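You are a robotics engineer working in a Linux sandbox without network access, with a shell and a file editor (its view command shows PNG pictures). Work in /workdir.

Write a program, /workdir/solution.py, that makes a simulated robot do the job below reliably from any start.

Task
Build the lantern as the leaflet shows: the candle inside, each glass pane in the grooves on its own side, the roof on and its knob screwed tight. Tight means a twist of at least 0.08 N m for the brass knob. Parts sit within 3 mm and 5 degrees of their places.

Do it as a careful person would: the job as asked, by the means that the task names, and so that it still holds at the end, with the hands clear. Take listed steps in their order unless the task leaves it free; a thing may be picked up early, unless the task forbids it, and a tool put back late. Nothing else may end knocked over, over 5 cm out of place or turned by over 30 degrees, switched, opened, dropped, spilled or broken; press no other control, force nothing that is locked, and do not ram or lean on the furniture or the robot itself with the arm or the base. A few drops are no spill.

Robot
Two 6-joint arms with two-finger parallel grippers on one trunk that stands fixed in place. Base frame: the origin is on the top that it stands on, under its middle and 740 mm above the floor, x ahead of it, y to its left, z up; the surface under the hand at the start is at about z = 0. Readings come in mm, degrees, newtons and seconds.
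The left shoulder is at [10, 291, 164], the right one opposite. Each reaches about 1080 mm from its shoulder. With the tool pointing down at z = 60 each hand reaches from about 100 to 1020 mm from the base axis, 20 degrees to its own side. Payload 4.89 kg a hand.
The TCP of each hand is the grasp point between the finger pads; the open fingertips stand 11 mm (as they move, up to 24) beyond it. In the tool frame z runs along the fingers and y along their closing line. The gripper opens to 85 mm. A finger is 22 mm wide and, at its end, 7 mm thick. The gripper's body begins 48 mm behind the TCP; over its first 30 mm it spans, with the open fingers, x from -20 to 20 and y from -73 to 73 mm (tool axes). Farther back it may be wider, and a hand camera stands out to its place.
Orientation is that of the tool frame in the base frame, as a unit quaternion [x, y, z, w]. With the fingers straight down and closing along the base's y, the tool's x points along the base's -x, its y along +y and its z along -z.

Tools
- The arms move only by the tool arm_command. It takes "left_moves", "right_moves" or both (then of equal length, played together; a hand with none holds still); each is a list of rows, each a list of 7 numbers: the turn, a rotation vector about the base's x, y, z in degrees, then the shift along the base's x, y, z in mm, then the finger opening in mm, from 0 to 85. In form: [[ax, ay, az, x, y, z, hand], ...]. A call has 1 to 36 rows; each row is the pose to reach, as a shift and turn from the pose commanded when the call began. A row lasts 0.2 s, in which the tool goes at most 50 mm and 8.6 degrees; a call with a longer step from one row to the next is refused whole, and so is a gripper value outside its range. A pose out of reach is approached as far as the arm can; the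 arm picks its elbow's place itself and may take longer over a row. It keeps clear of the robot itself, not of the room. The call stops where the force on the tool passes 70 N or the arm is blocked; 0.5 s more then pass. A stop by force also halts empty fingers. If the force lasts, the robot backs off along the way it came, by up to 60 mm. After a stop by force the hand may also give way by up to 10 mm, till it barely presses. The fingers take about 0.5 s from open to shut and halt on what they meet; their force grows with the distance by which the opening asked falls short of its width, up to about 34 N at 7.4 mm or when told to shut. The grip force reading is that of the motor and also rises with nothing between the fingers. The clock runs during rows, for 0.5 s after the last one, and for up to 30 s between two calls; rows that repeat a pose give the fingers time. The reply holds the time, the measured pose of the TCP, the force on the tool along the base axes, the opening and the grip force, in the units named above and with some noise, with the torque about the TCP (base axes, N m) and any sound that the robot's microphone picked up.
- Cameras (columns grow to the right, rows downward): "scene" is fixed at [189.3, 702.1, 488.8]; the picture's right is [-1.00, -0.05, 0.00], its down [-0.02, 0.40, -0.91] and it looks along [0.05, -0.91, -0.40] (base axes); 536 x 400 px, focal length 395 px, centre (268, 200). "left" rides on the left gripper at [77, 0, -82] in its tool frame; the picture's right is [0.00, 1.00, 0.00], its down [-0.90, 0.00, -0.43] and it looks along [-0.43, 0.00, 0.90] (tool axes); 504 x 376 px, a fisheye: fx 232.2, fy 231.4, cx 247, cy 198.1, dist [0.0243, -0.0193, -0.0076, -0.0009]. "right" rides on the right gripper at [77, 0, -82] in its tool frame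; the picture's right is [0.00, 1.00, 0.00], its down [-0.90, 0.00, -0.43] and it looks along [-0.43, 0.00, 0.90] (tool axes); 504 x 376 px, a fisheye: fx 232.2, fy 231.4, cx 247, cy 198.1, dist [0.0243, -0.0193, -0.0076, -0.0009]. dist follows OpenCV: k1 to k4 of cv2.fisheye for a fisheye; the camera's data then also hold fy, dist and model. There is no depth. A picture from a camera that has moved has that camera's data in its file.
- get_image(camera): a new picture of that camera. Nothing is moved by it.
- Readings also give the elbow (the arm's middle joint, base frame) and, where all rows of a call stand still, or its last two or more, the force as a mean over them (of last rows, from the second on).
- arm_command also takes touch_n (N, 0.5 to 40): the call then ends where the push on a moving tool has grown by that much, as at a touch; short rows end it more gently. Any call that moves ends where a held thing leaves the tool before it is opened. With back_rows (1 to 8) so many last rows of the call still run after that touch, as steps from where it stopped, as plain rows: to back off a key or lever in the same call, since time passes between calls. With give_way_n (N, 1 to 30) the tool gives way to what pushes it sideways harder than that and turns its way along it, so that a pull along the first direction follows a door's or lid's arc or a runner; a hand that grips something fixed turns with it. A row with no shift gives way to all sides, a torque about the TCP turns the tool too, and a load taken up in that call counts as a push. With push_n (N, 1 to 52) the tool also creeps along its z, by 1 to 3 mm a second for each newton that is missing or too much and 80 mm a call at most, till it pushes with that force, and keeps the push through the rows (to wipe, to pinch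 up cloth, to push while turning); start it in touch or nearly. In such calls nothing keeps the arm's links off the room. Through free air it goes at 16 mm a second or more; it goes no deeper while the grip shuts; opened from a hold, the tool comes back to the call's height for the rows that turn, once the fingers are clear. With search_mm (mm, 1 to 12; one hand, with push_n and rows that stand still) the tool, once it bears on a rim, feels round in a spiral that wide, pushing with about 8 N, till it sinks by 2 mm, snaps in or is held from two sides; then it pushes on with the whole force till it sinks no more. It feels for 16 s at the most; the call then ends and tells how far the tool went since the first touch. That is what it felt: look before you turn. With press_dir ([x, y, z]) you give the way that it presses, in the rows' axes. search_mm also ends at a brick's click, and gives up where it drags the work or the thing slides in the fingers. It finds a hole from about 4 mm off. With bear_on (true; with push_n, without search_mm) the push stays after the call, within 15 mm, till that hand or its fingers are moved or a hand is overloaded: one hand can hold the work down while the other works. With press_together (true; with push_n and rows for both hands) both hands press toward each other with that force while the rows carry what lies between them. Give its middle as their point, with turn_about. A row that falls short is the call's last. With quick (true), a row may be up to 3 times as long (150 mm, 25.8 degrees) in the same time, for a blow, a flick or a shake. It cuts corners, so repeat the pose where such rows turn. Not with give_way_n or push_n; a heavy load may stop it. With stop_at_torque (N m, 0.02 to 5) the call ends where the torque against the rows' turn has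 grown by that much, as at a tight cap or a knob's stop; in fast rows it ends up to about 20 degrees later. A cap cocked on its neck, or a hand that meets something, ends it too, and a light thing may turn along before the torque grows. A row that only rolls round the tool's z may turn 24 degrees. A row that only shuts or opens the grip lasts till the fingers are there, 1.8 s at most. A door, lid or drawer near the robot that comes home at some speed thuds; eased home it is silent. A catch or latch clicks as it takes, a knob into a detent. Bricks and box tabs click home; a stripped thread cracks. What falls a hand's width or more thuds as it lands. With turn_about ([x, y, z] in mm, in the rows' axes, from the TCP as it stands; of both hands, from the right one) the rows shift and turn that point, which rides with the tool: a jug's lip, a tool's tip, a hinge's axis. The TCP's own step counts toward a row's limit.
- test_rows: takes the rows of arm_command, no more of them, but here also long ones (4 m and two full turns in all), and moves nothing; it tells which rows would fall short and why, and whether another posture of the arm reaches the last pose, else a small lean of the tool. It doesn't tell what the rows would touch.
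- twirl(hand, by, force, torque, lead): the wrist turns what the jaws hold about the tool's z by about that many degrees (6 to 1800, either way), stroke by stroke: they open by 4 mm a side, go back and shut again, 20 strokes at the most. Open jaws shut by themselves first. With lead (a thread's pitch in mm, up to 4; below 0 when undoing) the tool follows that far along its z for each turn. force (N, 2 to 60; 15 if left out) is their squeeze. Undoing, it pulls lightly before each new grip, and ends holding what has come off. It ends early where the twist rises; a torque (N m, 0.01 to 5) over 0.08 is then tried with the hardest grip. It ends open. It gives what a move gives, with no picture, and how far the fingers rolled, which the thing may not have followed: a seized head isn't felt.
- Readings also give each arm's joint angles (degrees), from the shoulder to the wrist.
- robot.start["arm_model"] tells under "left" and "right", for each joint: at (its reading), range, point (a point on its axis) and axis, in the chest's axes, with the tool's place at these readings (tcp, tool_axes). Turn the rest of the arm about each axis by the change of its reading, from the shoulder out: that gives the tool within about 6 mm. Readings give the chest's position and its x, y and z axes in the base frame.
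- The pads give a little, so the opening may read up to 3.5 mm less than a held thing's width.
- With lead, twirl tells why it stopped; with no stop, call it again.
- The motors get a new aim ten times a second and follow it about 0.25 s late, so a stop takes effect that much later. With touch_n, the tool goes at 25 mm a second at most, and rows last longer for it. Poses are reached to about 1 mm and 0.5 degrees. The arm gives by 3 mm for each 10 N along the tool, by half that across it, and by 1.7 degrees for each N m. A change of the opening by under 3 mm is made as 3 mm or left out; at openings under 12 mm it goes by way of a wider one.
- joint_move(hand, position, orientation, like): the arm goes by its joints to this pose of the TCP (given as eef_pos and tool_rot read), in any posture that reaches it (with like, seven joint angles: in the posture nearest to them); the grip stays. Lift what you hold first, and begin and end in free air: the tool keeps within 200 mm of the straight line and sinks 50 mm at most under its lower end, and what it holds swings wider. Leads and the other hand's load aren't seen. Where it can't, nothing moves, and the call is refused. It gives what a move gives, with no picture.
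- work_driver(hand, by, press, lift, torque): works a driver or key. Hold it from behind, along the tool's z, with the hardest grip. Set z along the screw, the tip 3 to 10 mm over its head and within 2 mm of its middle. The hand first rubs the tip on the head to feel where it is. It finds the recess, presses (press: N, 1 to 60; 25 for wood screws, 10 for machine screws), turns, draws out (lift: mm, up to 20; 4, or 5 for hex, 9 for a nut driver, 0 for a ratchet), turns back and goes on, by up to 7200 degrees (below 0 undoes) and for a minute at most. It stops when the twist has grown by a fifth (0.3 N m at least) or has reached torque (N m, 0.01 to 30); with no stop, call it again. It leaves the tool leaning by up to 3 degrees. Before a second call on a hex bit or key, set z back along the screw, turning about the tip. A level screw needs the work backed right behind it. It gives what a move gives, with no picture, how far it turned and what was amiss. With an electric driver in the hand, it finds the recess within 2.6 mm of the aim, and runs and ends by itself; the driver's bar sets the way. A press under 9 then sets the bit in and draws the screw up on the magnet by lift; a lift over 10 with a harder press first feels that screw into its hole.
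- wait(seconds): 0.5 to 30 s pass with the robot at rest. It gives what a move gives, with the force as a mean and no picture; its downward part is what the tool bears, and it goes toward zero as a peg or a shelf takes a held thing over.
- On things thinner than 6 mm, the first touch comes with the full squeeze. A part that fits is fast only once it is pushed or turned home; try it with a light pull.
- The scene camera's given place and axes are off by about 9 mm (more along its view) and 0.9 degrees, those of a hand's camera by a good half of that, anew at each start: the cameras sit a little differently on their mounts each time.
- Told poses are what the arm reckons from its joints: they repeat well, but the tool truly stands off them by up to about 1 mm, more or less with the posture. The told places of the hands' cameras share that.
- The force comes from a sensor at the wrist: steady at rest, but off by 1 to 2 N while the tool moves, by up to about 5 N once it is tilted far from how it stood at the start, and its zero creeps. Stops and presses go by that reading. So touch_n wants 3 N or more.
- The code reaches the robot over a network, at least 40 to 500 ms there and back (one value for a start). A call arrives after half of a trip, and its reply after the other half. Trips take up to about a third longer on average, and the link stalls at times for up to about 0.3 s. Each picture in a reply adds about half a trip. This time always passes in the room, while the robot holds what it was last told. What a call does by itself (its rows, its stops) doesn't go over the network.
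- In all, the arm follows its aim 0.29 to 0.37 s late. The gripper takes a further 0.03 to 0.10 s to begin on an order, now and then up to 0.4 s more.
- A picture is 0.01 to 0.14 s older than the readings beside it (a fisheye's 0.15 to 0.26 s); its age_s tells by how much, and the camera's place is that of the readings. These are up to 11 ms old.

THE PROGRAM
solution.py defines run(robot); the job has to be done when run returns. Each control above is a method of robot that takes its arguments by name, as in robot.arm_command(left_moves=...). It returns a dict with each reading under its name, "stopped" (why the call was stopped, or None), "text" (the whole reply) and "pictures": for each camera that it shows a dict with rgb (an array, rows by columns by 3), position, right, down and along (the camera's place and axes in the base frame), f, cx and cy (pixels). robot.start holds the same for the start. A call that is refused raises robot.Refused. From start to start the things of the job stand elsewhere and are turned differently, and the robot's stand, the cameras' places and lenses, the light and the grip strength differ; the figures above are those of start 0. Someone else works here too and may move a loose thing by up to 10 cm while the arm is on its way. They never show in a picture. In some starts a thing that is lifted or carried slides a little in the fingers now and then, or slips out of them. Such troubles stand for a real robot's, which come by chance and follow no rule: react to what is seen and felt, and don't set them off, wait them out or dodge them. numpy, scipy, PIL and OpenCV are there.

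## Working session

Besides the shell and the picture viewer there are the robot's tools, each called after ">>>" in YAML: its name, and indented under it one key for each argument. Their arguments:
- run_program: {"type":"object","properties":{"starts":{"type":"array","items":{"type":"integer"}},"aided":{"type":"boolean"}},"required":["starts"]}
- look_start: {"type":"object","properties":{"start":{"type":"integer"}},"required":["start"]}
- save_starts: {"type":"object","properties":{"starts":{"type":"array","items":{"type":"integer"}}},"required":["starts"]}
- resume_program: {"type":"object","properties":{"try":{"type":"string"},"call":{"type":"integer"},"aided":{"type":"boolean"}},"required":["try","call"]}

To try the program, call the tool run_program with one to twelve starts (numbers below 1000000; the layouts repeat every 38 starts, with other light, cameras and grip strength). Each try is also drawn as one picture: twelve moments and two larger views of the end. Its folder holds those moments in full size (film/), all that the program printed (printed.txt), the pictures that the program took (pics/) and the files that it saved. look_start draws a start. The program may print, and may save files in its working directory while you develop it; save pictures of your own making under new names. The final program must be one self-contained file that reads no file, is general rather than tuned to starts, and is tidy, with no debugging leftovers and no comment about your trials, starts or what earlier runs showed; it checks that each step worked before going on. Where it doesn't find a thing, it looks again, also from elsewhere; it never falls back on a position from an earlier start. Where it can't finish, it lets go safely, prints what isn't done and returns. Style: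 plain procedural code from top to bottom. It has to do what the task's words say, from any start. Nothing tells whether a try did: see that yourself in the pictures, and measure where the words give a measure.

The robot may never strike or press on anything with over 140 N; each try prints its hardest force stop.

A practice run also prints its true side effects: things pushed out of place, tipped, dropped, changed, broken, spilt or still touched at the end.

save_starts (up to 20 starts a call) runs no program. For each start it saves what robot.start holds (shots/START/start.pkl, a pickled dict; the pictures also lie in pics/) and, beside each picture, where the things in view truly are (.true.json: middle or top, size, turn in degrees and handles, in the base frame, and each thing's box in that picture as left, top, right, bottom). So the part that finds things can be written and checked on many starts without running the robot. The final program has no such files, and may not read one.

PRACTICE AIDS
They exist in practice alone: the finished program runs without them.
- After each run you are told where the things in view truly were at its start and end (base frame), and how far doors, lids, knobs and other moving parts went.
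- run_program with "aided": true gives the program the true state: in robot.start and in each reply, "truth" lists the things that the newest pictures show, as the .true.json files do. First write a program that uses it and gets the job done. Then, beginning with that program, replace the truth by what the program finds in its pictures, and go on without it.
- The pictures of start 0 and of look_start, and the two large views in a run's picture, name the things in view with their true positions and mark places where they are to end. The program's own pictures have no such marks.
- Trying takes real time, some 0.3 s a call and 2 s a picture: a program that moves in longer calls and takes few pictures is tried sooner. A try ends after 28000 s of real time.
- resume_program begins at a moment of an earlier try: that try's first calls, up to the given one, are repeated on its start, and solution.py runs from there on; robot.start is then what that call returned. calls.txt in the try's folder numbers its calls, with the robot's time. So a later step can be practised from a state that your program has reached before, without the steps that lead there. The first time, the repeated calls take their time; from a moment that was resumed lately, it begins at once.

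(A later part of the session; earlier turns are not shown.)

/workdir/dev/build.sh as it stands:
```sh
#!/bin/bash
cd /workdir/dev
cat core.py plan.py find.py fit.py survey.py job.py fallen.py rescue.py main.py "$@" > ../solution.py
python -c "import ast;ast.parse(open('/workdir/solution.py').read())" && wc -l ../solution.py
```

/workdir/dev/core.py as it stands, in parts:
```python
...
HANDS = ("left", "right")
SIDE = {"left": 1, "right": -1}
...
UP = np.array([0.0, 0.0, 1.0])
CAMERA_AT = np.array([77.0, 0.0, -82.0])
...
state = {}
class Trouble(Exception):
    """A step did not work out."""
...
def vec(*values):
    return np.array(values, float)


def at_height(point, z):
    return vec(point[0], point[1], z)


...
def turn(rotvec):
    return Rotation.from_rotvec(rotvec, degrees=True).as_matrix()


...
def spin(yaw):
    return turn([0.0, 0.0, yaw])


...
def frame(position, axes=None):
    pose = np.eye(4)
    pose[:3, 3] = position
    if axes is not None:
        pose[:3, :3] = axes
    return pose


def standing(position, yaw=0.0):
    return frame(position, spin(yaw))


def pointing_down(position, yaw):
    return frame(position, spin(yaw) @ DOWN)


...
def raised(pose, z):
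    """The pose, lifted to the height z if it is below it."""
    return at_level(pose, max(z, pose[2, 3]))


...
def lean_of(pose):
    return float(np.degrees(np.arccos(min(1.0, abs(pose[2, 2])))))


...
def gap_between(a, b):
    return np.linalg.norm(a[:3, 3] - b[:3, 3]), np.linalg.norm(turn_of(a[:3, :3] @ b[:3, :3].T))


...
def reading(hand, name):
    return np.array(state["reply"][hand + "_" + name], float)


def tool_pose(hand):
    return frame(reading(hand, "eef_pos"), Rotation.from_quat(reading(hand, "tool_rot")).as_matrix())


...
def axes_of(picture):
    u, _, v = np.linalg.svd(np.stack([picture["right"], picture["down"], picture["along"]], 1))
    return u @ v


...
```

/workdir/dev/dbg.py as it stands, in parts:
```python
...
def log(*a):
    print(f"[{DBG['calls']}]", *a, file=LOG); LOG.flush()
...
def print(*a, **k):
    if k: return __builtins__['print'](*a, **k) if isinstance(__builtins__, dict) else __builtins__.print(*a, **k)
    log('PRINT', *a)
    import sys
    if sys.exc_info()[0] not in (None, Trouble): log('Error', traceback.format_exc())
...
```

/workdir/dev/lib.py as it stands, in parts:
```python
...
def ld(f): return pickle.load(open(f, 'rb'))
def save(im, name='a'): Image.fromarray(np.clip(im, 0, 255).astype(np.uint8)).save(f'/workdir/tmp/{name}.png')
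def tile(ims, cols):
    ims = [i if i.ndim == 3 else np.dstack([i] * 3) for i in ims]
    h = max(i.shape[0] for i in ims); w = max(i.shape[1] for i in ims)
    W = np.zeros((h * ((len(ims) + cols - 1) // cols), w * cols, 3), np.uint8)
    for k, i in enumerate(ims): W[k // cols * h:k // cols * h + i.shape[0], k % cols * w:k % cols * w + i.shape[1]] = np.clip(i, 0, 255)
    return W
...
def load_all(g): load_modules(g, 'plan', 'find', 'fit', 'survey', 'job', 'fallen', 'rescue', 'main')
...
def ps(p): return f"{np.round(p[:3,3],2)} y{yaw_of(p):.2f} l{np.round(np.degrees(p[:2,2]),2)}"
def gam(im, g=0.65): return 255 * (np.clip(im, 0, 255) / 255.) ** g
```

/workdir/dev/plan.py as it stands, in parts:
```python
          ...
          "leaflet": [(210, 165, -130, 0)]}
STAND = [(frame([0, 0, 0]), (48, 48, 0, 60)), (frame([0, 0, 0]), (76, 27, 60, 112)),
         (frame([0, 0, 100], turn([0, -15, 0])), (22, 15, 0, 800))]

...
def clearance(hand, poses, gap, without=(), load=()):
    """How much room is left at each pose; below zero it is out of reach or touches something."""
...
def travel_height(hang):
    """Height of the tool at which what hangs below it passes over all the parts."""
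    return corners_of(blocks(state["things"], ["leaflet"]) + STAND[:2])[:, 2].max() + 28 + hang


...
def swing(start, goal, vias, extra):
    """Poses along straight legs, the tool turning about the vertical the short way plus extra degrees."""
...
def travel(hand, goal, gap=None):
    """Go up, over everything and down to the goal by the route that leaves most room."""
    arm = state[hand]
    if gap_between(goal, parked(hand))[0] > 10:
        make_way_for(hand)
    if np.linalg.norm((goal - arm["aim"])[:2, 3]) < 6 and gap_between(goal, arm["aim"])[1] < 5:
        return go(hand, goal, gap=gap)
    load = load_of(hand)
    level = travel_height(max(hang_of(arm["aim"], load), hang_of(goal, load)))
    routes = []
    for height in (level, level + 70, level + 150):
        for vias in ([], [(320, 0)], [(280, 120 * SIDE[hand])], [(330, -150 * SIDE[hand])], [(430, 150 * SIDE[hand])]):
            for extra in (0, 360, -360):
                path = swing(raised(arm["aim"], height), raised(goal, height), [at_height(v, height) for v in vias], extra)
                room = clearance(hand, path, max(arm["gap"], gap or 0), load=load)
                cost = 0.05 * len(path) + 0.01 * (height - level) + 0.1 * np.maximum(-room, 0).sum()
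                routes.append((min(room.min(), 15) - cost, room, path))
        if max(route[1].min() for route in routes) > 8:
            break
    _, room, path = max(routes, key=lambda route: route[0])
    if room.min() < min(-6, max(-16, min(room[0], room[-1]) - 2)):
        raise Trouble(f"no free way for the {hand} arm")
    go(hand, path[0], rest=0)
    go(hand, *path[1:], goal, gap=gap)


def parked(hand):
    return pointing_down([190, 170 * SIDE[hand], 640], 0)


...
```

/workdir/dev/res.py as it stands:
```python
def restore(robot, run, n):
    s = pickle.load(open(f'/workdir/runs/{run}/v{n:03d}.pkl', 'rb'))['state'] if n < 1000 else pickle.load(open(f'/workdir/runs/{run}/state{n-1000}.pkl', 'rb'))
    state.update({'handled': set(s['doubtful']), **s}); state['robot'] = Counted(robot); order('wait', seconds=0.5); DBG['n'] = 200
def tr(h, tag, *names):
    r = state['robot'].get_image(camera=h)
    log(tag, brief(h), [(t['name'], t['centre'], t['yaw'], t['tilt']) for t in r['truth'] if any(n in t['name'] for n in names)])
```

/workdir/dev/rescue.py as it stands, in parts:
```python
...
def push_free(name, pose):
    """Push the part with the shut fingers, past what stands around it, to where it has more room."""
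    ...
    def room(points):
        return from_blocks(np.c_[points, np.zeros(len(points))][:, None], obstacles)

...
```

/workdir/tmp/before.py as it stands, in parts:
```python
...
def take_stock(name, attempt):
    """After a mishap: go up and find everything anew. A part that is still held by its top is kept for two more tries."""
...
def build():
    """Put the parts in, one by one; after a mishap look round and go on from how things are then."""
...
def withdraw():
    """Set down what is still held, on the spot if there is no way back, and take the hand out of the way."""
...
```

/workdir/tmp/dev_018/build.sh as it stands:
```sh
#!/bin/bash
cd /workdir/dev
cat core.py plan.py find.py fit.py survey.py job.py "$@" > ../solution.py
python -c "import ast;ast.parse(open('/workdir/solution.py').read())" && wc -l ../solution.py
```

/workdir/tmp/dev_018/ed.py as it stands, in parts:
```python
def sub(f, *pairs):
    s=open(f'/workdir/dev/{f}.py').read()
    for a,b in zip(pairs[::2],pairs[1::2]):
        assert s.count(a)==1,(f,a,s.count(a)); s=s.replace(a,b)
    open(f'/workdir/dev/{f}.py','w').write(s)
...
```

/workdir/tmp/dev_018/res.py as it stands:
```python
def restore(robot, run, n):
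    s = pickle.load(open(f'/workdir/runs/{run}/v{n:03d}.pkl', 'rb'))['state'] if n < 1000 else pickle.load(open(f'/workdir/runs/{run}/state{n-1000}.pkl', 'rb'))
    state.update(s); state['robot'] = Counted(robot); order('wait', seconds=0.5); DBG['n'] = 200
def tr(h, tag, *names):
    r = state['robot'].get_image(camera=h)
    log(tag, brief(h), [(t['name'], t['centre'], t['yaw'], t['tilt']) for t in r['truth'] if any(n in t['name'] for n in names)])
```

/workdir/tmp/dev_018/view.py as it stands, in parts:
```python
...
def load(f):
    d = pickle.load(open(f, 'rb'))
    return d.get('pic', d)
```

View /workdir/runs/066_start306/film.png

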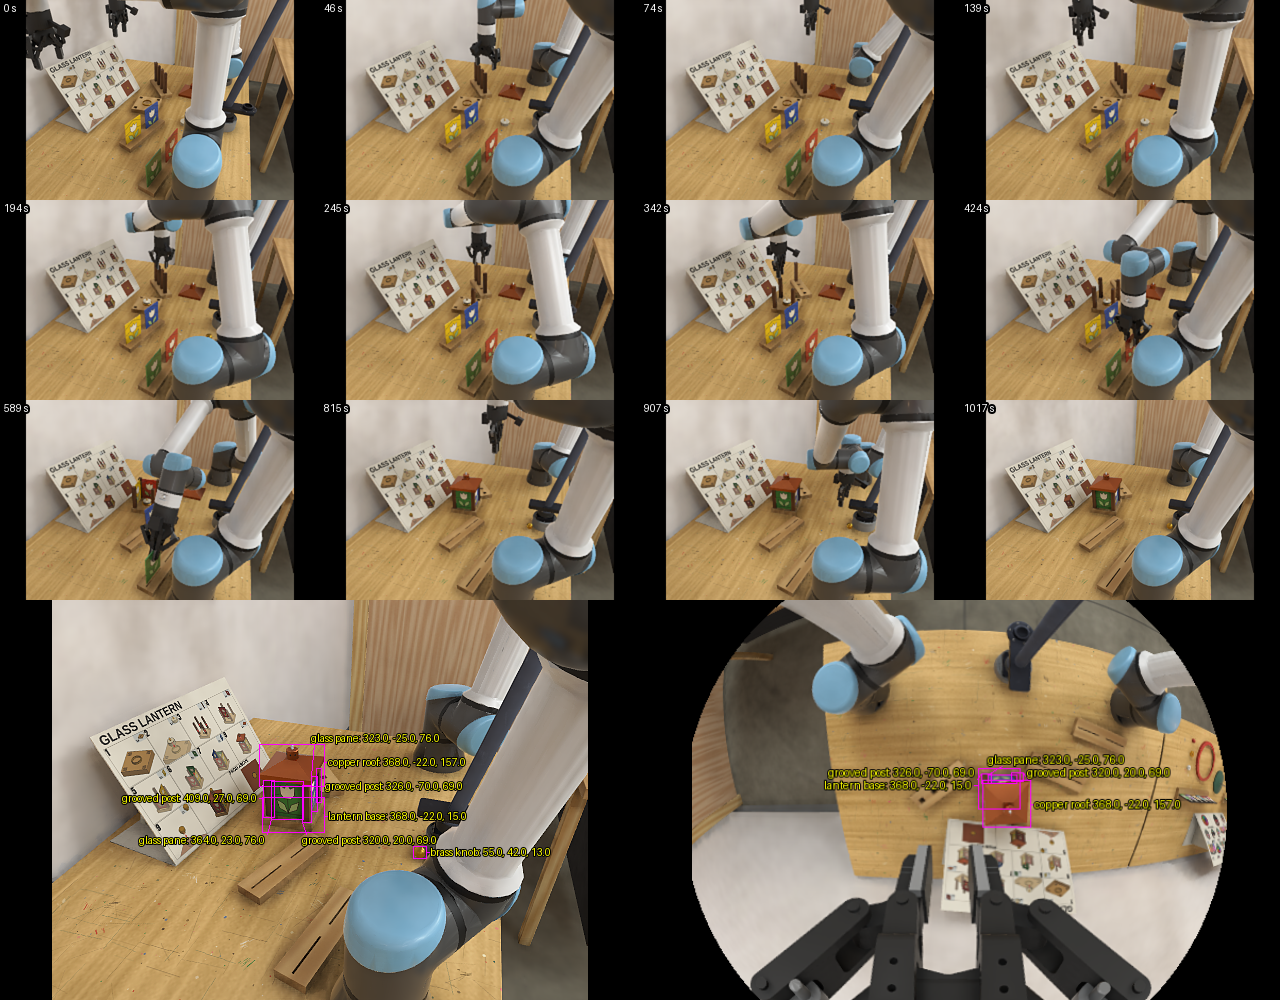

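```bash
cd /workdir; sed -n '545,609p' runs/066_start306/calls.txt | awk '{printf "%s:%s:%s ", $1,$2,substr($4,1,3)}'; echo; dev/build.sh dbg.py
```

```text
545:899.9:get 546:901.8:arm 547:906.5:arm 548:907.6:wai 549:907.6:get 550:920.0:wai 551:921.9:arm 552:923.9:arm 553:924.9:wai 554:925.0:get 555:926.1:arm 556:928.9:arm 557:929.9:wai 558:930.0:get 559:931.1:arm 560:933.0:arm 561:934.1:wai 562:934.1:get 563:935.3:arm 564:937.8:arm 565:938.9:wai 566:938.9:get 567:940.0:arm 568:943.2:arm 569:944.3:arm 570:947.4:arm 571:948.5:wai 572:948.5:get 573:949.7:arm 574:952.4:arm 575:953.5:wai 576:953.5:get 577:954.7:arm 578:956.6:arm 579:957.7:wai 580:957.7:get 581:958.8:arm 582:961.4:arm 583:962.4:wai 584:962.5:get 585:971.5:arm 586:974.7:arm 587:975.8:arm 588:979.3:arm 589:980.4:wai 590:980.4:get 591:981.6:arm 592:983.5:arm 593:984.6:wai 594:984.6:get 595:987.3:arm 596:990.5:arm 597:991.5:wai 598:991.6:get 599:993.7:wai 600:995.8:wai 601:997.9:wai 602:1000.0:wai 603:1002.1:wai 604:1004.2:wai 605:1006.2:wai 606:1008.4:wai 607:1010.5:wai 608:1012.9:arm 609:1016.6:arm 
2008 ../solution.py
```

>>> run_program:
  starts: [306,311,310]
  aided: true

```text
start 306: the program ran to its end; ended at 989 s after 530 calls; force stops 0; side effects: none; picture: runs/067_start306/film.png
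truly, at the start (base frame, mm): lantern base middle [368.0, -22.0, 15.0], turned -86.0 degrees; grooved post middle [316.0, -147.0, 71.0], turned 128.0 degrees; grooved post middle [346.0, -185.0, 71.0], turned -142.0 degrees; grooved post middle [375.0, -223.0, 71.0], turned 128.0 degrees; grooved post middle [405.0, -261.0, 71.0], turned -142.0 degrees; battery candle middle [163.0, 48.0, 17.0], turned -11.0 degrees; glass pane middle [164.0, 259.0, 60.0], turned -103.0 degrees; glass pane middle [327.0, 224.0, 60.0], turned -110.0 degrees; glass pane middle [190.0, 370.0, 60.0], turned -103.0 degrees; glass pane middle [292.0, 116.0, 60.0], turned -110.0 degrees; copper roof middle [184.0, -227.0, 32.0], turned 175.0 degrees; lantern leaflet middle [596.0, 18.0, 133.0], turned -98.0 degrees; post holder middle [360.0, -204.0, 11.0], turned -52.0 degrees; pane holder middle [309.0, 170.0, 10.0], turned -110.0 degrees
truly, at the end (base frame, mm): lantern base middle [368.0, -23.0, 15.0], turned -92.0 degrees; grooved post middle [325.0, 24.0, 69.0], turned -93.0 degrees; grooved post middle [415.0, 20.0, 69.0], turned 178.0 degrees; grooved post middle [321.0, -66.0, 69.0], turned -2.0 degrees; glass pane middle [369.0, 22.0, 76.0], turned 178.0 degrees; glass pane middle [323.0, -21.0, 76.0], turned 88.0 degrees; copper roof middle [368.0, -23.0, 157.0], turned 178.0 degrees; brass knob middle [368.0, -23.0, 191.0], turned 141.0 degrees

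start 311: the program ran to its end; ended at 992 s after 536 calls; force stops 0; side effects: none; picture: runs/067_start311/film.png
truly, at the start (base frame, mm): lantern base middle [357.0, -20.0, 15.0], turned -117.0 degrees; grooved post middle [380.0, -220.0, 71.0], turned 67.0 degrees; grooved post middle [361.0, -264.0, 71.0], turned 157.0 degrees; grooved post middle [342.0, -309.0, 71.0], turned 67.0 degrees; grooved post middle [323.0, -353.0, 71.0], turned 157.0 degrees; battery candle middle [164.0, -45.0, 17.0], turned -176.0 degrees; glass pane middle [202.0, 78.0, 60.0], turned -58.0 degrees; glass pane middle [322.0, 272.0, 60.0], turned -54.0 degrees; glass pane middle [142.0, 175.0, 60.0], turned -58.0 degrees; glass pane middle [391.0, 181.0, 60.0], turned -54.0 degrees; copper roof middle [117.0, -212.0, 32.0], turned 45.0 degrees; brass knob middle [109.0, -30.0, 13.0], turned -160.0 degrees; lantern leaflet middle [620.0, 10.0, 133.0], turned -78.0 degrees; pane holder middle [357.0, 227.0, 10.0], turned -54.0 degrees; post holder middle [351.0, -287.0, 11.0], turned -113.0 degrees
truly, at the end (base frame, mm): lantern base middle [358.0, -19.0, 15.0], turned -118.0 degrees; grooved post middle [297.0, -37.0, 69.0], turned -27.0 degrees; grooved post middle [376.0, -80.0, 69.0], turned 62.0 degrees; grooved post middle [339.0, 42.0, 69.0], turned -118.0 degrees; glass pane middle [318.0, 3.0, 76.0], turned 62.0 degrees; glass pane middle [336.0, -59.0, 76.0], turned 152.0 degrees; copper roof middle [358.0, -19.0, 157.0], turned 62.0 degrees; brass knob middle [358.0, -19.0, 191.0], turned 22.0 degrees

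start 310: the program ran to its end; ended at 1024 s after 538 calls; force stops 0; side effects: none; picture: runs/067_start310/film.png
truly, at the start (base frame, mm): lantern base middle [277.0, -13.0, 15.0], turned 125.0 degrees; grooved post middle [423.0, -75.0, 71.0], turned 93.0 degrees; grooved post middle [426.0, -123.0, 71.0], turned -177.0 degrees; grooved post middle [429.0, -171.0, 71.0], turned 93.0 degrees; grooved post middle [431.0, -219.0, 71.0], turned -177.0 degrees; battery candle middle [402.0, 82.0, 17.0], turned -93.0 degrees; glass pane middle [199.0, 235.0, 60.0], turned -88.0 degrees; glass pane middle [289.0, 336.0, 60.0], turned -83.0 degrees; glass pane middle [195.0, 349.0, 60.0], turned -88.0 degrees; glass pane middle [306.0, 223.0, 60.0], turned -83.0 degrees; copper roof middle [206.0, -240.0, 32.0], turned 27.0 degrees; brass knob middle [381.0, 200.0, 13.0], turned -54.0 degrees; post holder middle [427.0, -147.0, 11.0], turned -87.0 degrees; lantern leaflet middle [619.0, 143.0, 133.0], turned -82.0 degrees; pane holder middle [297.0, 280.0, 10.0], turned -83.0 degrees; pane holder middle [196.0, 292.0, 10.0], turned -88.0 degrees
truly, at the end (base frame, mm): lantern base middle [277.0, -13.0, 15.0], turned 125.0 degrees; grooved post middle [214.0, -2.0, 69.0], turned -55.0 degrees; grooved post middle [340.0, -24.0, 69.0], turned 125.0 degrees; grooved post middle [289.0, 49.0, 69.0], turned -144.0 degrees; grooved post middle [265.0, -76.0, 69.0], turned 36.0 degrees; battery candle middle [277.0, -13.0, 39.0], turned -122.0 degrees; glass pane middle [303.0, -50.0, 76.0], turned 34.0 degrees; glass pane middle [314.0, 13.0, 76.0], turned 125.0 degrees; glass pane middle [251.0, 24.0, 76.0], turned 34.0 degrees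; glass pane middle [240.0, -39.0, 76.0], turned 125.0 degrees; copper roof middle [277.0, -13.0, 157.0], turned 125.0 degrees; brass knob middle [277.0, -13.0, 191.0], turned -133.0 degrees
```

```bash
cd /workdir; grep -E "found knob|plan knob|TAKE knob" runs/067_start306/log.txt | cut -c1-150; ls runs/066_start306/pics/*.png | tail -32 | xargs -n1 basename | tr '\n' ' '; echo; python - <<'E'
import json,glob
for f in sorted(glob.glob('/workdir/runs/066_start306/pics/*.json'))[-32:]:
    d=json.load(open(f)); print(f.split('/')[-1], d['position'], [round(x,2) for x in d['along']])
E
sed -n '490,545p' runs/066_start306/calls.txt | awk '{printf "%s:%s:%s ", $1,$2,substr($4,1,3)}'
```

```text
[68]   found knob score 0.88 moved 4.4 q0.87 [ 47.62 115.47   0.  ] y0.00 l[0. 0.] | err [-1.4  0.5  0. ] yaw 0.0 tilt 0
[466] TAKE knob cpu 79
[466]   plan knob 11.4 left lean 0
[470]   found knob score 0.88 moved 0.9 q1.00 [ 48.4  114.97   0.  ] y0.00 l[0. 0.] | err [-0.6 -0.   0. ] yaw 0.0 tilt 0
501_left.png 505_left.png 509_left.png 518_left.png 522_left.png 526_left.png 532_left.png 540_left.png 545_left.png 549_left.png 553_left.png 559_right.png 563_right.png 567_right.png 571_right.png 578_left.png 582_left.png 586_left.png 590_left.png 594_left.png 599_left.png 604_left.png 608_left.png 612_left.png 616_left.png 622_right.png 626_right.png 631_right.png 635_right.png 641_left.png 645_left.png 649_left.png 
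501_left.json [342.4, 39.5, 431.0] [0.44, 0.0, -0.9]
505_left.json [440.4, -15.8, 299.7] [0.44, 0.03, -0.9]
509_left.json [290.2, -28.9, 293.4] [0.43, 0.04, -0.9]
518_left.json [290.0, -29.2, 315.3] [0.43, 0.04, -0.9]
522_left.json [80.9, 187.7, 324.4] [0.21, -0.38, -0.9]
526_left.json [10.2, 181.6, 160.0] [0.21, -0.37, -0.9]
532_left.json [10.7, 182.5, 107.6] [0.21, -0.37, -0.9]
540_left.json [153.4, -0.3, 412.1] [0.43, -0.0, -0.9]
545_left.json [253.3, 279.4, 392.0] [0.43, -0.0, -0.9]
549_left.json [383.4, 280.0, 432.1] [0.43, -0.0, -0.9]
553_left.json [343.2, 39.8, 432.4] [0.43, -0.0, -0.9]
559_right.json [151.6, -0.2, 411.6] [0.43, 0.01, -0.9]
563_right.json [252.2, -280.8, 391.6] [0.43, 0.01, -0.9]
567_right.json [382.1, -280.8, 431.1] [0.43, 0.01, -0.9]
571_right.json [341.8, -40.7, 431.5] [0.43, 0.01, -0.9]
578_left.json [53.8, 39.7, 325.2] [0.43, 0.0, -0.9]
582_left.json [-51.1, 100.0, 324.9] [0.43, 0.0, -0.9]
586_left.json [-13.3, 45.3, 325.3] [0.22, -0.37, -0.9]
590_left.json [167.4, 77.3, 142.5] [-0.41, -0.13, -0.9]
594_left.json [-29.3, 121.8, 142.1] [0.32, 0.29, -0.9]
599_left.json [29.7, -71.9, 142.3] [0.43, -0.06, -0.9]
604_left.json [84.2, -12.9, 411.9] [0.43, 0.0, -0.9]
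608_left.json [183.9, 267.6, 391.7] [0.43, -0.0, -0.9]
612_left.json [314.8, 267.7, 432.0] [0.43, -0.0, -0.9]
616_left.json [274.5, 27.4, 431.9] [0.43, -0.0, -0.9]
622_right.json [83.5, 11.1, 411.3] [0.43, 0.01, -0.9]
626_right.json [183.2, -268.6, 391.4] [0.43, 0.01, -0.9]
631_right.json [313.5, -268.5, 430.9] [0.43, 0.01, -0.9]
635_right.json [272.8, -28.3, 431.5] [0.43, 0.01, -0.9]
641_left.json [49.3, 48.2, 325.1] [0.43, 0.0, -0.9]
645_left.json [-55.6, 108.3, 325.1] [0.43, 0.0, -0.9]
649_left.json [-125.7, 28.3, 212.0] [0.23, 0.36, -0.9]
490:809.9:arm 491:812.9:arm 492:813.9:wai 493:814.0:get 494:815.1:arm 495:817.8:arm 496:818.9:wai 497:818.9:get 498:820.0:arm 499:822.0:arm 500:823.0:wai 501:823.1:get 502:824.2:arm 503:826.8:arm 504:827.8:wai 505:827.9:get 506:829.0:arm 507:832.3:arm 508:833.4:arm 509:836.5:arm 510:837.6:wai 511:837.6:get 512:838.8:arm 513:841.5:arm 514:842.6:wai 515:842.6:get 516:843.7:arm 517:845.7:arm 518:846.7:wai 519:846.8:get 520:848.0:arm 521:850.5:arm 522:851.6:wai 523:851.6:get 524:860.9:arm 525:864.3:arm 526:865.4:arm 527:868.9:arm 528:869.9:wai 529:870.0:get 530:871.1:arm 531:873.0:arm 532:874.1:wai 533:874.1:get 534:875.3:arm 535:879.4:arm 536:880.5:wai 537:880.5:get 538:883.4:arm 539:888.2:arm 540:889.2:wai 541:889.3:get 542:891.2:arm 543:898.8:arm 544:899.8:wai 545:899.9:get 
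```

```bash
cd /workdir/dev; python - <<'E'
from lib import *
ims=[np.array(Image.open(f'/workdir/runs/066_start306/pics/{n}_left.png').convert('RGB')) for n in (526,532,578,590,594,649)]
save(tile([gam(i,0.8) for i in ims],3))
E
```

```text
(no output)
```

View /workdir/tmp/a.png

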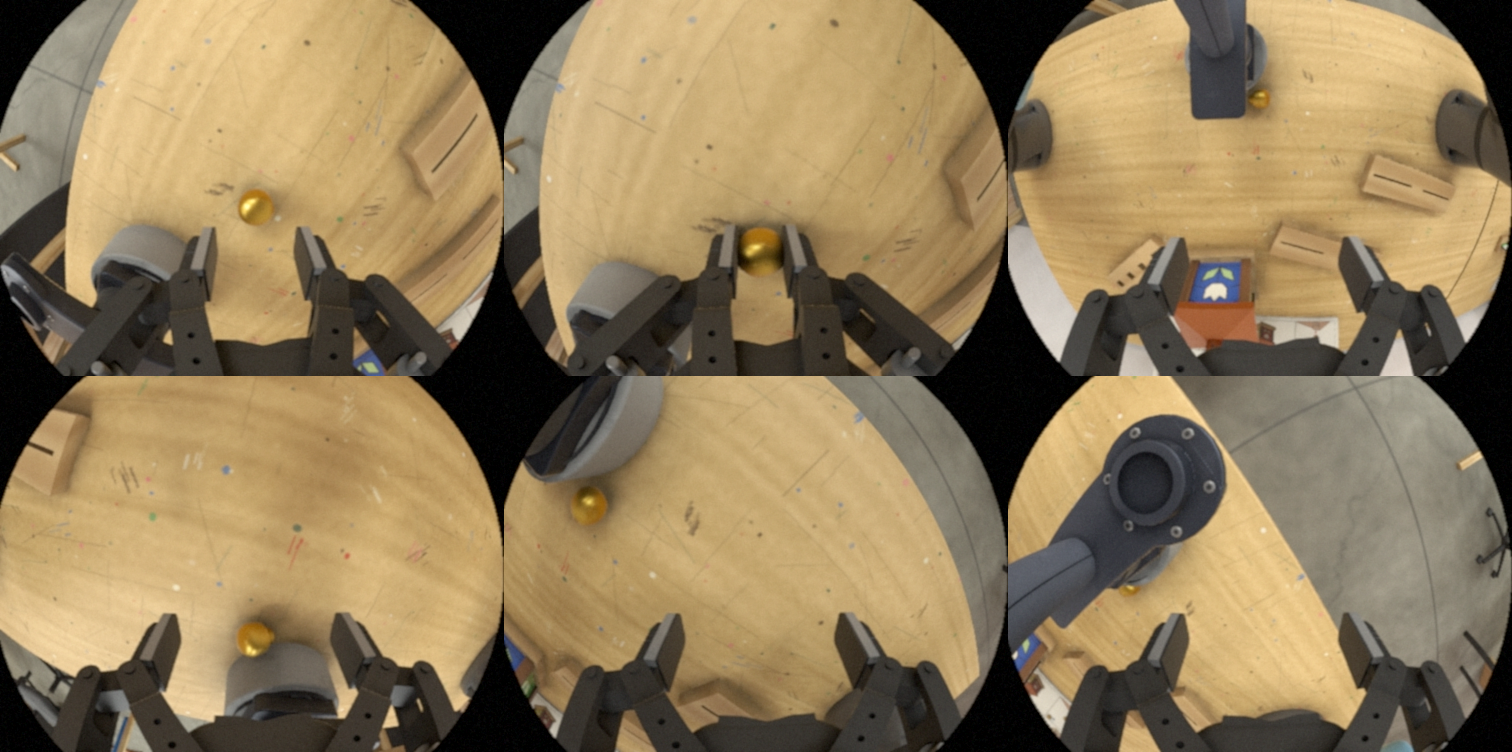

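```bash
cd /workdir/dev; cat > t.py <<'E'
from lib import *
load_all(globals())
import time
state.update(ld('/workdir/runs/067_start306/state466.pkl'))
pic=json.load(open('/workdir/runs/066_start306/pics/649_left.json'))
ax=axes_of({k:np.array(pic[k]) for k in ('right','down','along')})@state['left']['mount']
tool=frame(np.array(pic['position'])-ax@CAMERA_AT,ax); print(ps(tool), 'clear',clearance('left',[tool],85))
state['left'].update(aim=tool,gap=85.); state['right']['aim']=parked('right')
state['things']['knob']=frame([55,42,13],spin(0)@turn([90,0,0]))@frame(-15.5*UP)
def go(hand,*p,**k): state[hand]['aim']=p[-1]; print('  go',len(p),ps(p[-1]))
for goal in [pointing_down(vec(230,0,330)+spin(100*a)@vec(0,70,0),0) for a in (2,3,4)]+[parked('left')]:
    state['left']['aim']=tool
    try: travel('left',goal)
    except Trouble as t:
        print(t, ps(goal))
        for h in (243,313,393):
            for vias in ([], [(320, 0)], [(280, 120)], [(430,150)]):
              for extra in (0,):
                path=swing(raised(tool,h),raised(goal,h),[at_height(v,h) for v in vias],extra); print('   ',h,vias,np.round(clearance('left',path,85)).astype(int))
        break
E
PYTHONPATH=.:$PYTHONPATH python t.py
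```

```text
[-84.18  93.35 130.16] y-122.54 l[0.07 0.1 ] clear [27.94]
no free way for the left arm [253.94 -65.78 330.  ] y180.00 l[0. 0.]
    243 [] [ 16 -12 -27 -27  -6  22  52  82  62  44  32  31]
    243 [(320, 0)] [ 16 -14 -26 -22   8  39  70  90  90  90  75  53  66  90  67  31]
    243 [(280, 120)] [16 -8 -5  2 24 53 84 90 90 90 90 90 90 90 90 62 31]
    243 [(430, 150)] [16 -8 -4  5 30 62 90 90 90 90 90 90 90 90 90 90 86 80 86 90 90 66 31]
    313 [] [ -1 -27 -27 -12  16  46  77  57  39  28  31]
    313 [(320, 0)] [ -1 -21 -26  -4  26  57  88  90  90  90  90  90  90  64  31]
    313 [(280, 120)] [ -1 -11  -4  13  42  74  90  90  90  90  90  90  90  90  59  31]
    313 [(430, 150)] [ -1 -10  -3  18  49  83  90  90  90  90  90  90  90  90  90  90  90  90  90  90  64  31]
    393 [] [-16 -27 -20   7  35  64  56  27   5  -4   4]
    393 [(320, 0)] [-16 -21 -14  16  46  77  90  76  66  64  72  87  75  39   4]
    393 [(280, 120)] [-16 -11   1  29  60  90  90  90  90  90  90  90  90  65  33   4]
    393 [(430, 150)] [-16 -10   4  35  68  90  90  90  90  90  90  90  90  90  90  90  90  90  90  77  40   4]
```

```bash
cd /workdir/dev; grep -n "STAND" core.py plan.py find.py fit.py survey.py job.py fallen.py rescue.py main.py | cut -c1-150; python - <<'E'
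from ed import *
sub('plan','''STAND = [(frame([0, 0, 0]), (48, 48, 0, 60)), (frame([0, 0, 0]), (76, 27, 60, 112)),
         (frame([0, 0, 100], turn([0, -15, 0])), (22, 15, 0, 800))]''',
'''# The camera stand between the arms: its plate, its pole and its round foot.
STAND = [(frame([0, 0, 0]), (76, 27, 60, 112)), (frame([0, 0, 100], turn([0, -15, 0])), (22, 15, 0, 800)),
         *((standing([0, 0, 0], yaw), (49, 20, 0, 60)) for yaw in (0, 45, 90, 135))]''','STAND[:2]','STAND[:1]',
'''    routes = []
    for height in (level, level + 70, level + 150):
        for vias in ([], [(320, 0)], [(280, 120 * SIDE[hand])], [(330, -150 * SIDE[hand])], [(430, 150 * SIDE[hand])]):
''','''    detours = [(320, 0), (280, 120), (330, -150), (430, 150)] * vec(1, SIDE[hand])
    sidesteps = [(end[0, 3], end[1, 3] + 110 * np.sign(end[1, 3])) for end in (arm["aim"], goal) if end[0, 3] < 60]
    routes = []
    for height in (level, level + 70, level + 150):
        for vias in ([], *([via] for via in (*detours, *sidesteps))):
''',
'''        raise Trouble(f"no free way for the {hand} arm")
''','''        if any(gap_between(end, parked(hand))[0] < 10 for end in (arm["aim"], goal)):
            raise Trouble(f"no free way for the {hand} arm")
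        travel(hand, parked(hand))
        return travel(hand, goal, gap)
''','"""Go up, over everything and down to the goal by the route that leaves most room."""',
'"""Go up, over everything and down to the goal by the route that leaves most room, or else by the parking place."""')
E
cat >> t.py <<'E'
print('--- push')
state['left']['aim']=parked('left')
def travel(hand,goal,gap=None): print('travel',hand,ps(goal),'lean',round(lean_of(goal))); state[hand]['aim']=goal
def move(hand,*p,**k): print('  move',ps(p[-1])); state[hand]['aim']=p[-1]
for yaw in (0,90,121,200,300):
    pose=state['things']['knob']=frame([55,42,13],spin(yaw)@turn([90,0,0]))@frame(-15.5*UP)
    t=time.time()
    try: push_free('knob',pose)
    except Trouble as e: print(e)
    print(yaw,round(time.time()-t,1),'s')
E
PYTHONPATH=.:$PYTHONPATH python t.py
```

```text
plan.py:9:STAND = [(frame([0, 0, 0]), (48, 48, 0, 60)), (frame([0, 0, 0]), (76, 27, 60, 112)),
plan.py:99:    return np.min([slack, (bulk[..., 2] - bulk[..., 3]).min(1), from_blocks(arm, blocks(state["things"]) + STAND) - 4,
plan.py:100:                   from_blocks(tool, blocks(state["things"], without) + STAND),
plan.py:121:    return corners_of(blocks(state["things"], ["leaflet"]) + STAND[:2])[:, 2].max() + 28 + hang
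survey.py:86:            grid = survey_grid(views, middle, vec(360, 620), 4, blocks(things) + STAND)
fallen.py:57:    gain = ((likeness - 0.4) * unhidden(view, on_level(view, pixels, 10), STAND)).astype(np.float32)
rescue.py:51:    obstacles = blocks(state["things"], [name]) + STAND
rescue.py:149:    openness = from_blocks(np.c_[spots, 0 * spots[:, 0]][:, None], blocks(state["things"], ["knob"]) + STAND)
[-84.18  93.35 130.16] y-122.54 l[0.07 0.1 ] clear [27.94]
  go 1 [-84.18  93.35 243.  ] y-122.54 l[0.07 0.1 ]
  go 16 [253.94 -65.78 330.  ] y180.00 l[0. 0.]
  go 1 [-84.18  93.35 243.  ] y-122.54 l[0.07 0.1 ]
  go 15 [290.62  35.   330.  ] y180.00 l[0. 0.]
  go 1 [-84.18  93.35 243.  ] y-122.54 l[0.07 0.1 ]
  go 13 [185.    53.62 330.  ] y180.00 l[0. 0.]
  go 1 [-84.18  93.35 243.  ] y-122.54 l[0.07 0.1 ]
  go 17 [190. 170. 640.] y180.00 l[0. 0.]
--- push
travel right [35.1  95.82 68.26] y-120.00 l[-14.32 -24.81] lean 30
  move [23.85 76.34 20.28] y-120.00 l[-14.32 -24.81]
  move [81.01 43.34 20.28] y-120.00 l[-14.32 -24.81]
  go 2 [75.3  46.64 70.28] y-120.00 l[-14.32 -24.81]
0 2.7 s
travel right [32.29 93.51 68.26] y-120.00 l[-14.32 -24.81] lean 30
  move [21.04 74.02 20.28] y-120.00 l[-14.32 -24.81]
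  move [78.19 41.02 20.28] y-120.00 l[-14.32 -24.81]
  go 2 [72.48 44.32 70.28] y-120.00 l[-14.32 -24.81]
90 4.3 s
travel right [33.04 91.99 68.26] y-120.00 l[-14.32 -24.81] lean 30
  move [21.79 72.5  20.28] y-120.00 l[-14.32 -24.81]
  move [78.95 39.5  20.28] y-120.00 l[-14.32 -24.81]
  go 2 [73.23 42.8  70.28] y-120.00 l[-14.32 -24.81]
121 4.6 s
travel right [35.28 91.36 68.26] y-120.00 l[-14.32 -24.81] lean 30
  move [24.03 71.88 20.28] y-120.00 l[-14.32 -24.81]
  move [81.19 38.88 20.28] y-120.00 l[-14.32 -24.81]
  go 2 [75.48 42.18 70.28] y-120.00 l[-14.32 -24.81]
200 3.0 s
travel right [37.27 94.57 68.26] y-120.00 l[-14.32 -24.81] lean 30
  move [26.02 75.09 20.28] y-120.00 l[-14.32 -24.81]
  move [83.18 42.09 20.28] y-120.00 l[-14.32 -24.81]
  go 2 [77.46 45.39 70.28] y-120.00 l[-14.32 -24.81]
300 3.1 s
```

```bash
cd /workdir/dev; cat > y.py <<'E'
def run(robot):
    try:
        restore(robot,'067_start306',1466)
        for h in HANDS: state[h].update(aim=tool_pose(h), gap=float(reading(h,'finger_gap')), held=None)
        state['hand']='left'; state['handled'].add('knob'); state['things'].pop('knob')
        take_stock('knob',2)
        build(); withdraw(); log('END ok', state['tight'])
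    except Exception: log('END crash',traceback.format_exc())
E
./build.sh dbg.py res.py y.py; python - <<'E'
import json,glob
fs=sorted(glob.glob('/workdir/runs/066_start311/pics/*.json'))[-26:]
for f in fs:
    d=json.load(open(f)); print(f.split('/')[-1], d['position'], [round(x,2) for x in d['along']])
E
```

```text
2028 ../solution.py
504_left.json [316.4, 4.3, 279.8] [0.71, -0.38, -0.6]
508_left.json [253.9, 35.3, 268.4] [0.71, -0.38, -0.6]
516_left.json [255.5, 34.9, 298.5] [0.71, -0.38, -0.6]
522_left.json [152.8, 0.2, 412.9] [0.43, 0.0, -0.9]
526_left.json [252.9, 280.2, 392.6] [0.43, 0.0, -0.9]
530_left.json [383.4, 280.0, 432.6] [0.43, 0.0, -0.9]
534_left.json [342.5, 40.1, 432.9] [0.43, 0.0, -0.9]
540_right.json [153.0, -1.0, 411.7] [0.43, -0.0, -0.9]
544_right.json [253.2, -280.5, 392.2] [0.43, -0.0, -0.9]
548_right.json [383.4, -280.6, 431.3] [0.43, -0.0, -0.9]
552_right.json [343.3, -40.3, 431.3] [0.43, -0.0, -0.9]
559_left.json [376.9, 24.4, 325.4] [0.43, 0.0, -0.9]
563_left.json [272.0, 83.9, 325.7] [0.43, 0.0, -0.9]
567_left.json [271.6, -37.1, 325.0] [0.43, 0.0, -0.9]
572_left.json [84.1, -12.2, 412.2] [0.43, 0.0, -0.9]
576_left.json [183.8, 268.0, 392.0] [0.43, 0.0, -0.9]
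580_left.json [314.4, 267.9, 432.4] [0.43, 0.0, -0.9]
584_left.json [273.7, 28.0, 432.7] [0.43, 0.0, -0.9]
591_right.json [85.1, 11.4, 411.7] [0.43, -0.0, -0.9]
595_right.json [184.3, -268.1, 391.5] [0.43, -0.0, -0.9]
599_right.json [314.5, -268.4, 431.7] [0.43, -0.0, -0.9]
603_right.json [274.2, -28.4, 431.7] [0.43, -0.0, -0.9]
610_left.json [286.6, 15.6, 344.8] [0.38, -0.19, -0.91]
614_left.json [278.3, -19.2, 337.5] [0.42, 0.01, -0.91]
630_left.json [288.1, -55.2, 334.5] [0.37, 0.21, -0.9]
639_left.json [288.7, -56.2, 332.9] [0.37, 0.21, -0.9]
```

>>> resume_program:
  try: "066_start306"
  call: 598
  aided: true

```text
start 306: the program ran to its end; ended at 1608 s after 265 calls; force stops 0; side effects: none; picture: runs/068_start306/film.png
truly, at the start (base frame, mm): lantern base middle [368.0, -22.0, 15.0], turned -86.0 degrees; grooved post middle [316.0, -147.0, 71.0], turned 128.0 degrees; grooved post middle [346.0, -185.0, 71.0], turned -142.0 degrees; grooved post middle [375.0, -223.0, 71.0], turned 128.0 degrees; grooved post middle [405.0, -261.0, 71.0], turned -142.0 degrees; battery candle middle [163.0, 48.0, 17.0], turned -11.0 degrees; glass pane middle [164.0, 259.0, 60.0], turned -103.0 degrees; glass pane middle [327.0, 224.0, 60.0], turned -110.0 degrees; glass pane middle [190.0, 370.0, 60.0], turned -103.0 degrees; glass pane middle [292.0, 116.0, 60.0], turned -110.0 degrees; copper roof middle [184.0, -227.0, 32.0], turned 175.0 degrees; lantern leaflet middle [596.0, 18.0, 133.0], turned -98.0 degrees; post holder middle [360.0, -204.0, 11.0], turned -52.0 degrees; pane holder middle [309.0, 170.0, 10.0], turned -110.0 degrees
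truly, at the end (base frame, mm): lantern base middle [367.0, -22.0, 15.0], turned -89.0 degrees; grooved post middle [321.0, 22.0, 69.0], turned -88.0 degrees; grooved post middle [411.0, 24.0, 69.0], turned -178.0 degrees; grooved post middle [324.0, -68.0, 69.0], turned 1.0 degrees; glass pane middle [366.0, 23.0, 76.0], turned -178.0 degrees; glass pane middle [322.0, -23.0, 76.0], turned 92.0 degrees; copper roof middle [367.0, -22.0, 157.0], turned -178.0 degrees; brass knob middle [367.0, -22.0, 191.0], turned 67.0 degrees
```

```bash
cd /workdir; grep -E "ODD|PRINT|PICK|DRAG|TURN|dragged|turned|crash|Error|STOP|END|peck" runs/068_start306/log.txt | cut -c1-170 | awk '{k=$0; sub(/^\[[0-9]+\]/,"",k)} !s[k]++' | head -30; cd dev; python - <<'E'
from lib import *
ims=[np.array(Image.open(f'/workdir/runs/066_start311/pics/{n}_left.png').convert('RGB')) for n in ('508','516','559','610','614','639')]
save(tile([gam(cv2.resize(i[90:330,130:380],None,fx=2,fy=2,interpolation=cv2.INTER_CUBIC),0.8) for i in ims],3))
E
```

```text
[18]   ODD {'name': 'brass knob', 'centre': [55.0, 42.0, 13.0], 'size': [26.0, 26.0, 26.0], 'yaw': 31.0, 'tilt': 59, 'foot_top_z': [-10.0, 35.0]}
[62] TURN tilt 64.9
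[62]   turned False l t1097.7 p[155.5, -47.8, 59.8] F[0.0, 1.2, 0.2] T[-0.17, 0.01, 0.0] gap 84.8
[62] DRAG knob
[70]   dragged r t1131.7 p[72.0, 44.0, 76.9] F[0.0, -0.5, -1.0] T[-0.05, 0.07, -0.03] gap 0.0
[70] PRINT At the knob: the knob had to be pushed into the open.
[87]   ODD {'name': 'brass knob', 'centre': [92.0, 20.0, 13.0], 'size': [26.0, 26.0, 26.0], 'yaw': 110.0, 'tilt': 59, 'foot_top_z': [-7.0, 32.0]}
[131] TURN tilt 63.9
[142]   turned True r t1269.6 p[319.6, -350.1, 67.4] F[-1.0, 2.9, -0.3] T[-0.31, -0.14, -0.08] gap 42.8
[142] PRINT At the knob: the knob had to be turned over.
[229]   peck knob off [-0.3  0.4] -> above -1.2 r t1412.2 p[367.5, -22.4, 214.3] F[-1.2, 0.7, 0.2] T[-0.09, -0.2, 0.0] gap 25.6
[262] STOP twirl the twist at the wrist rose to the torque asked for
[265] END ok True
```

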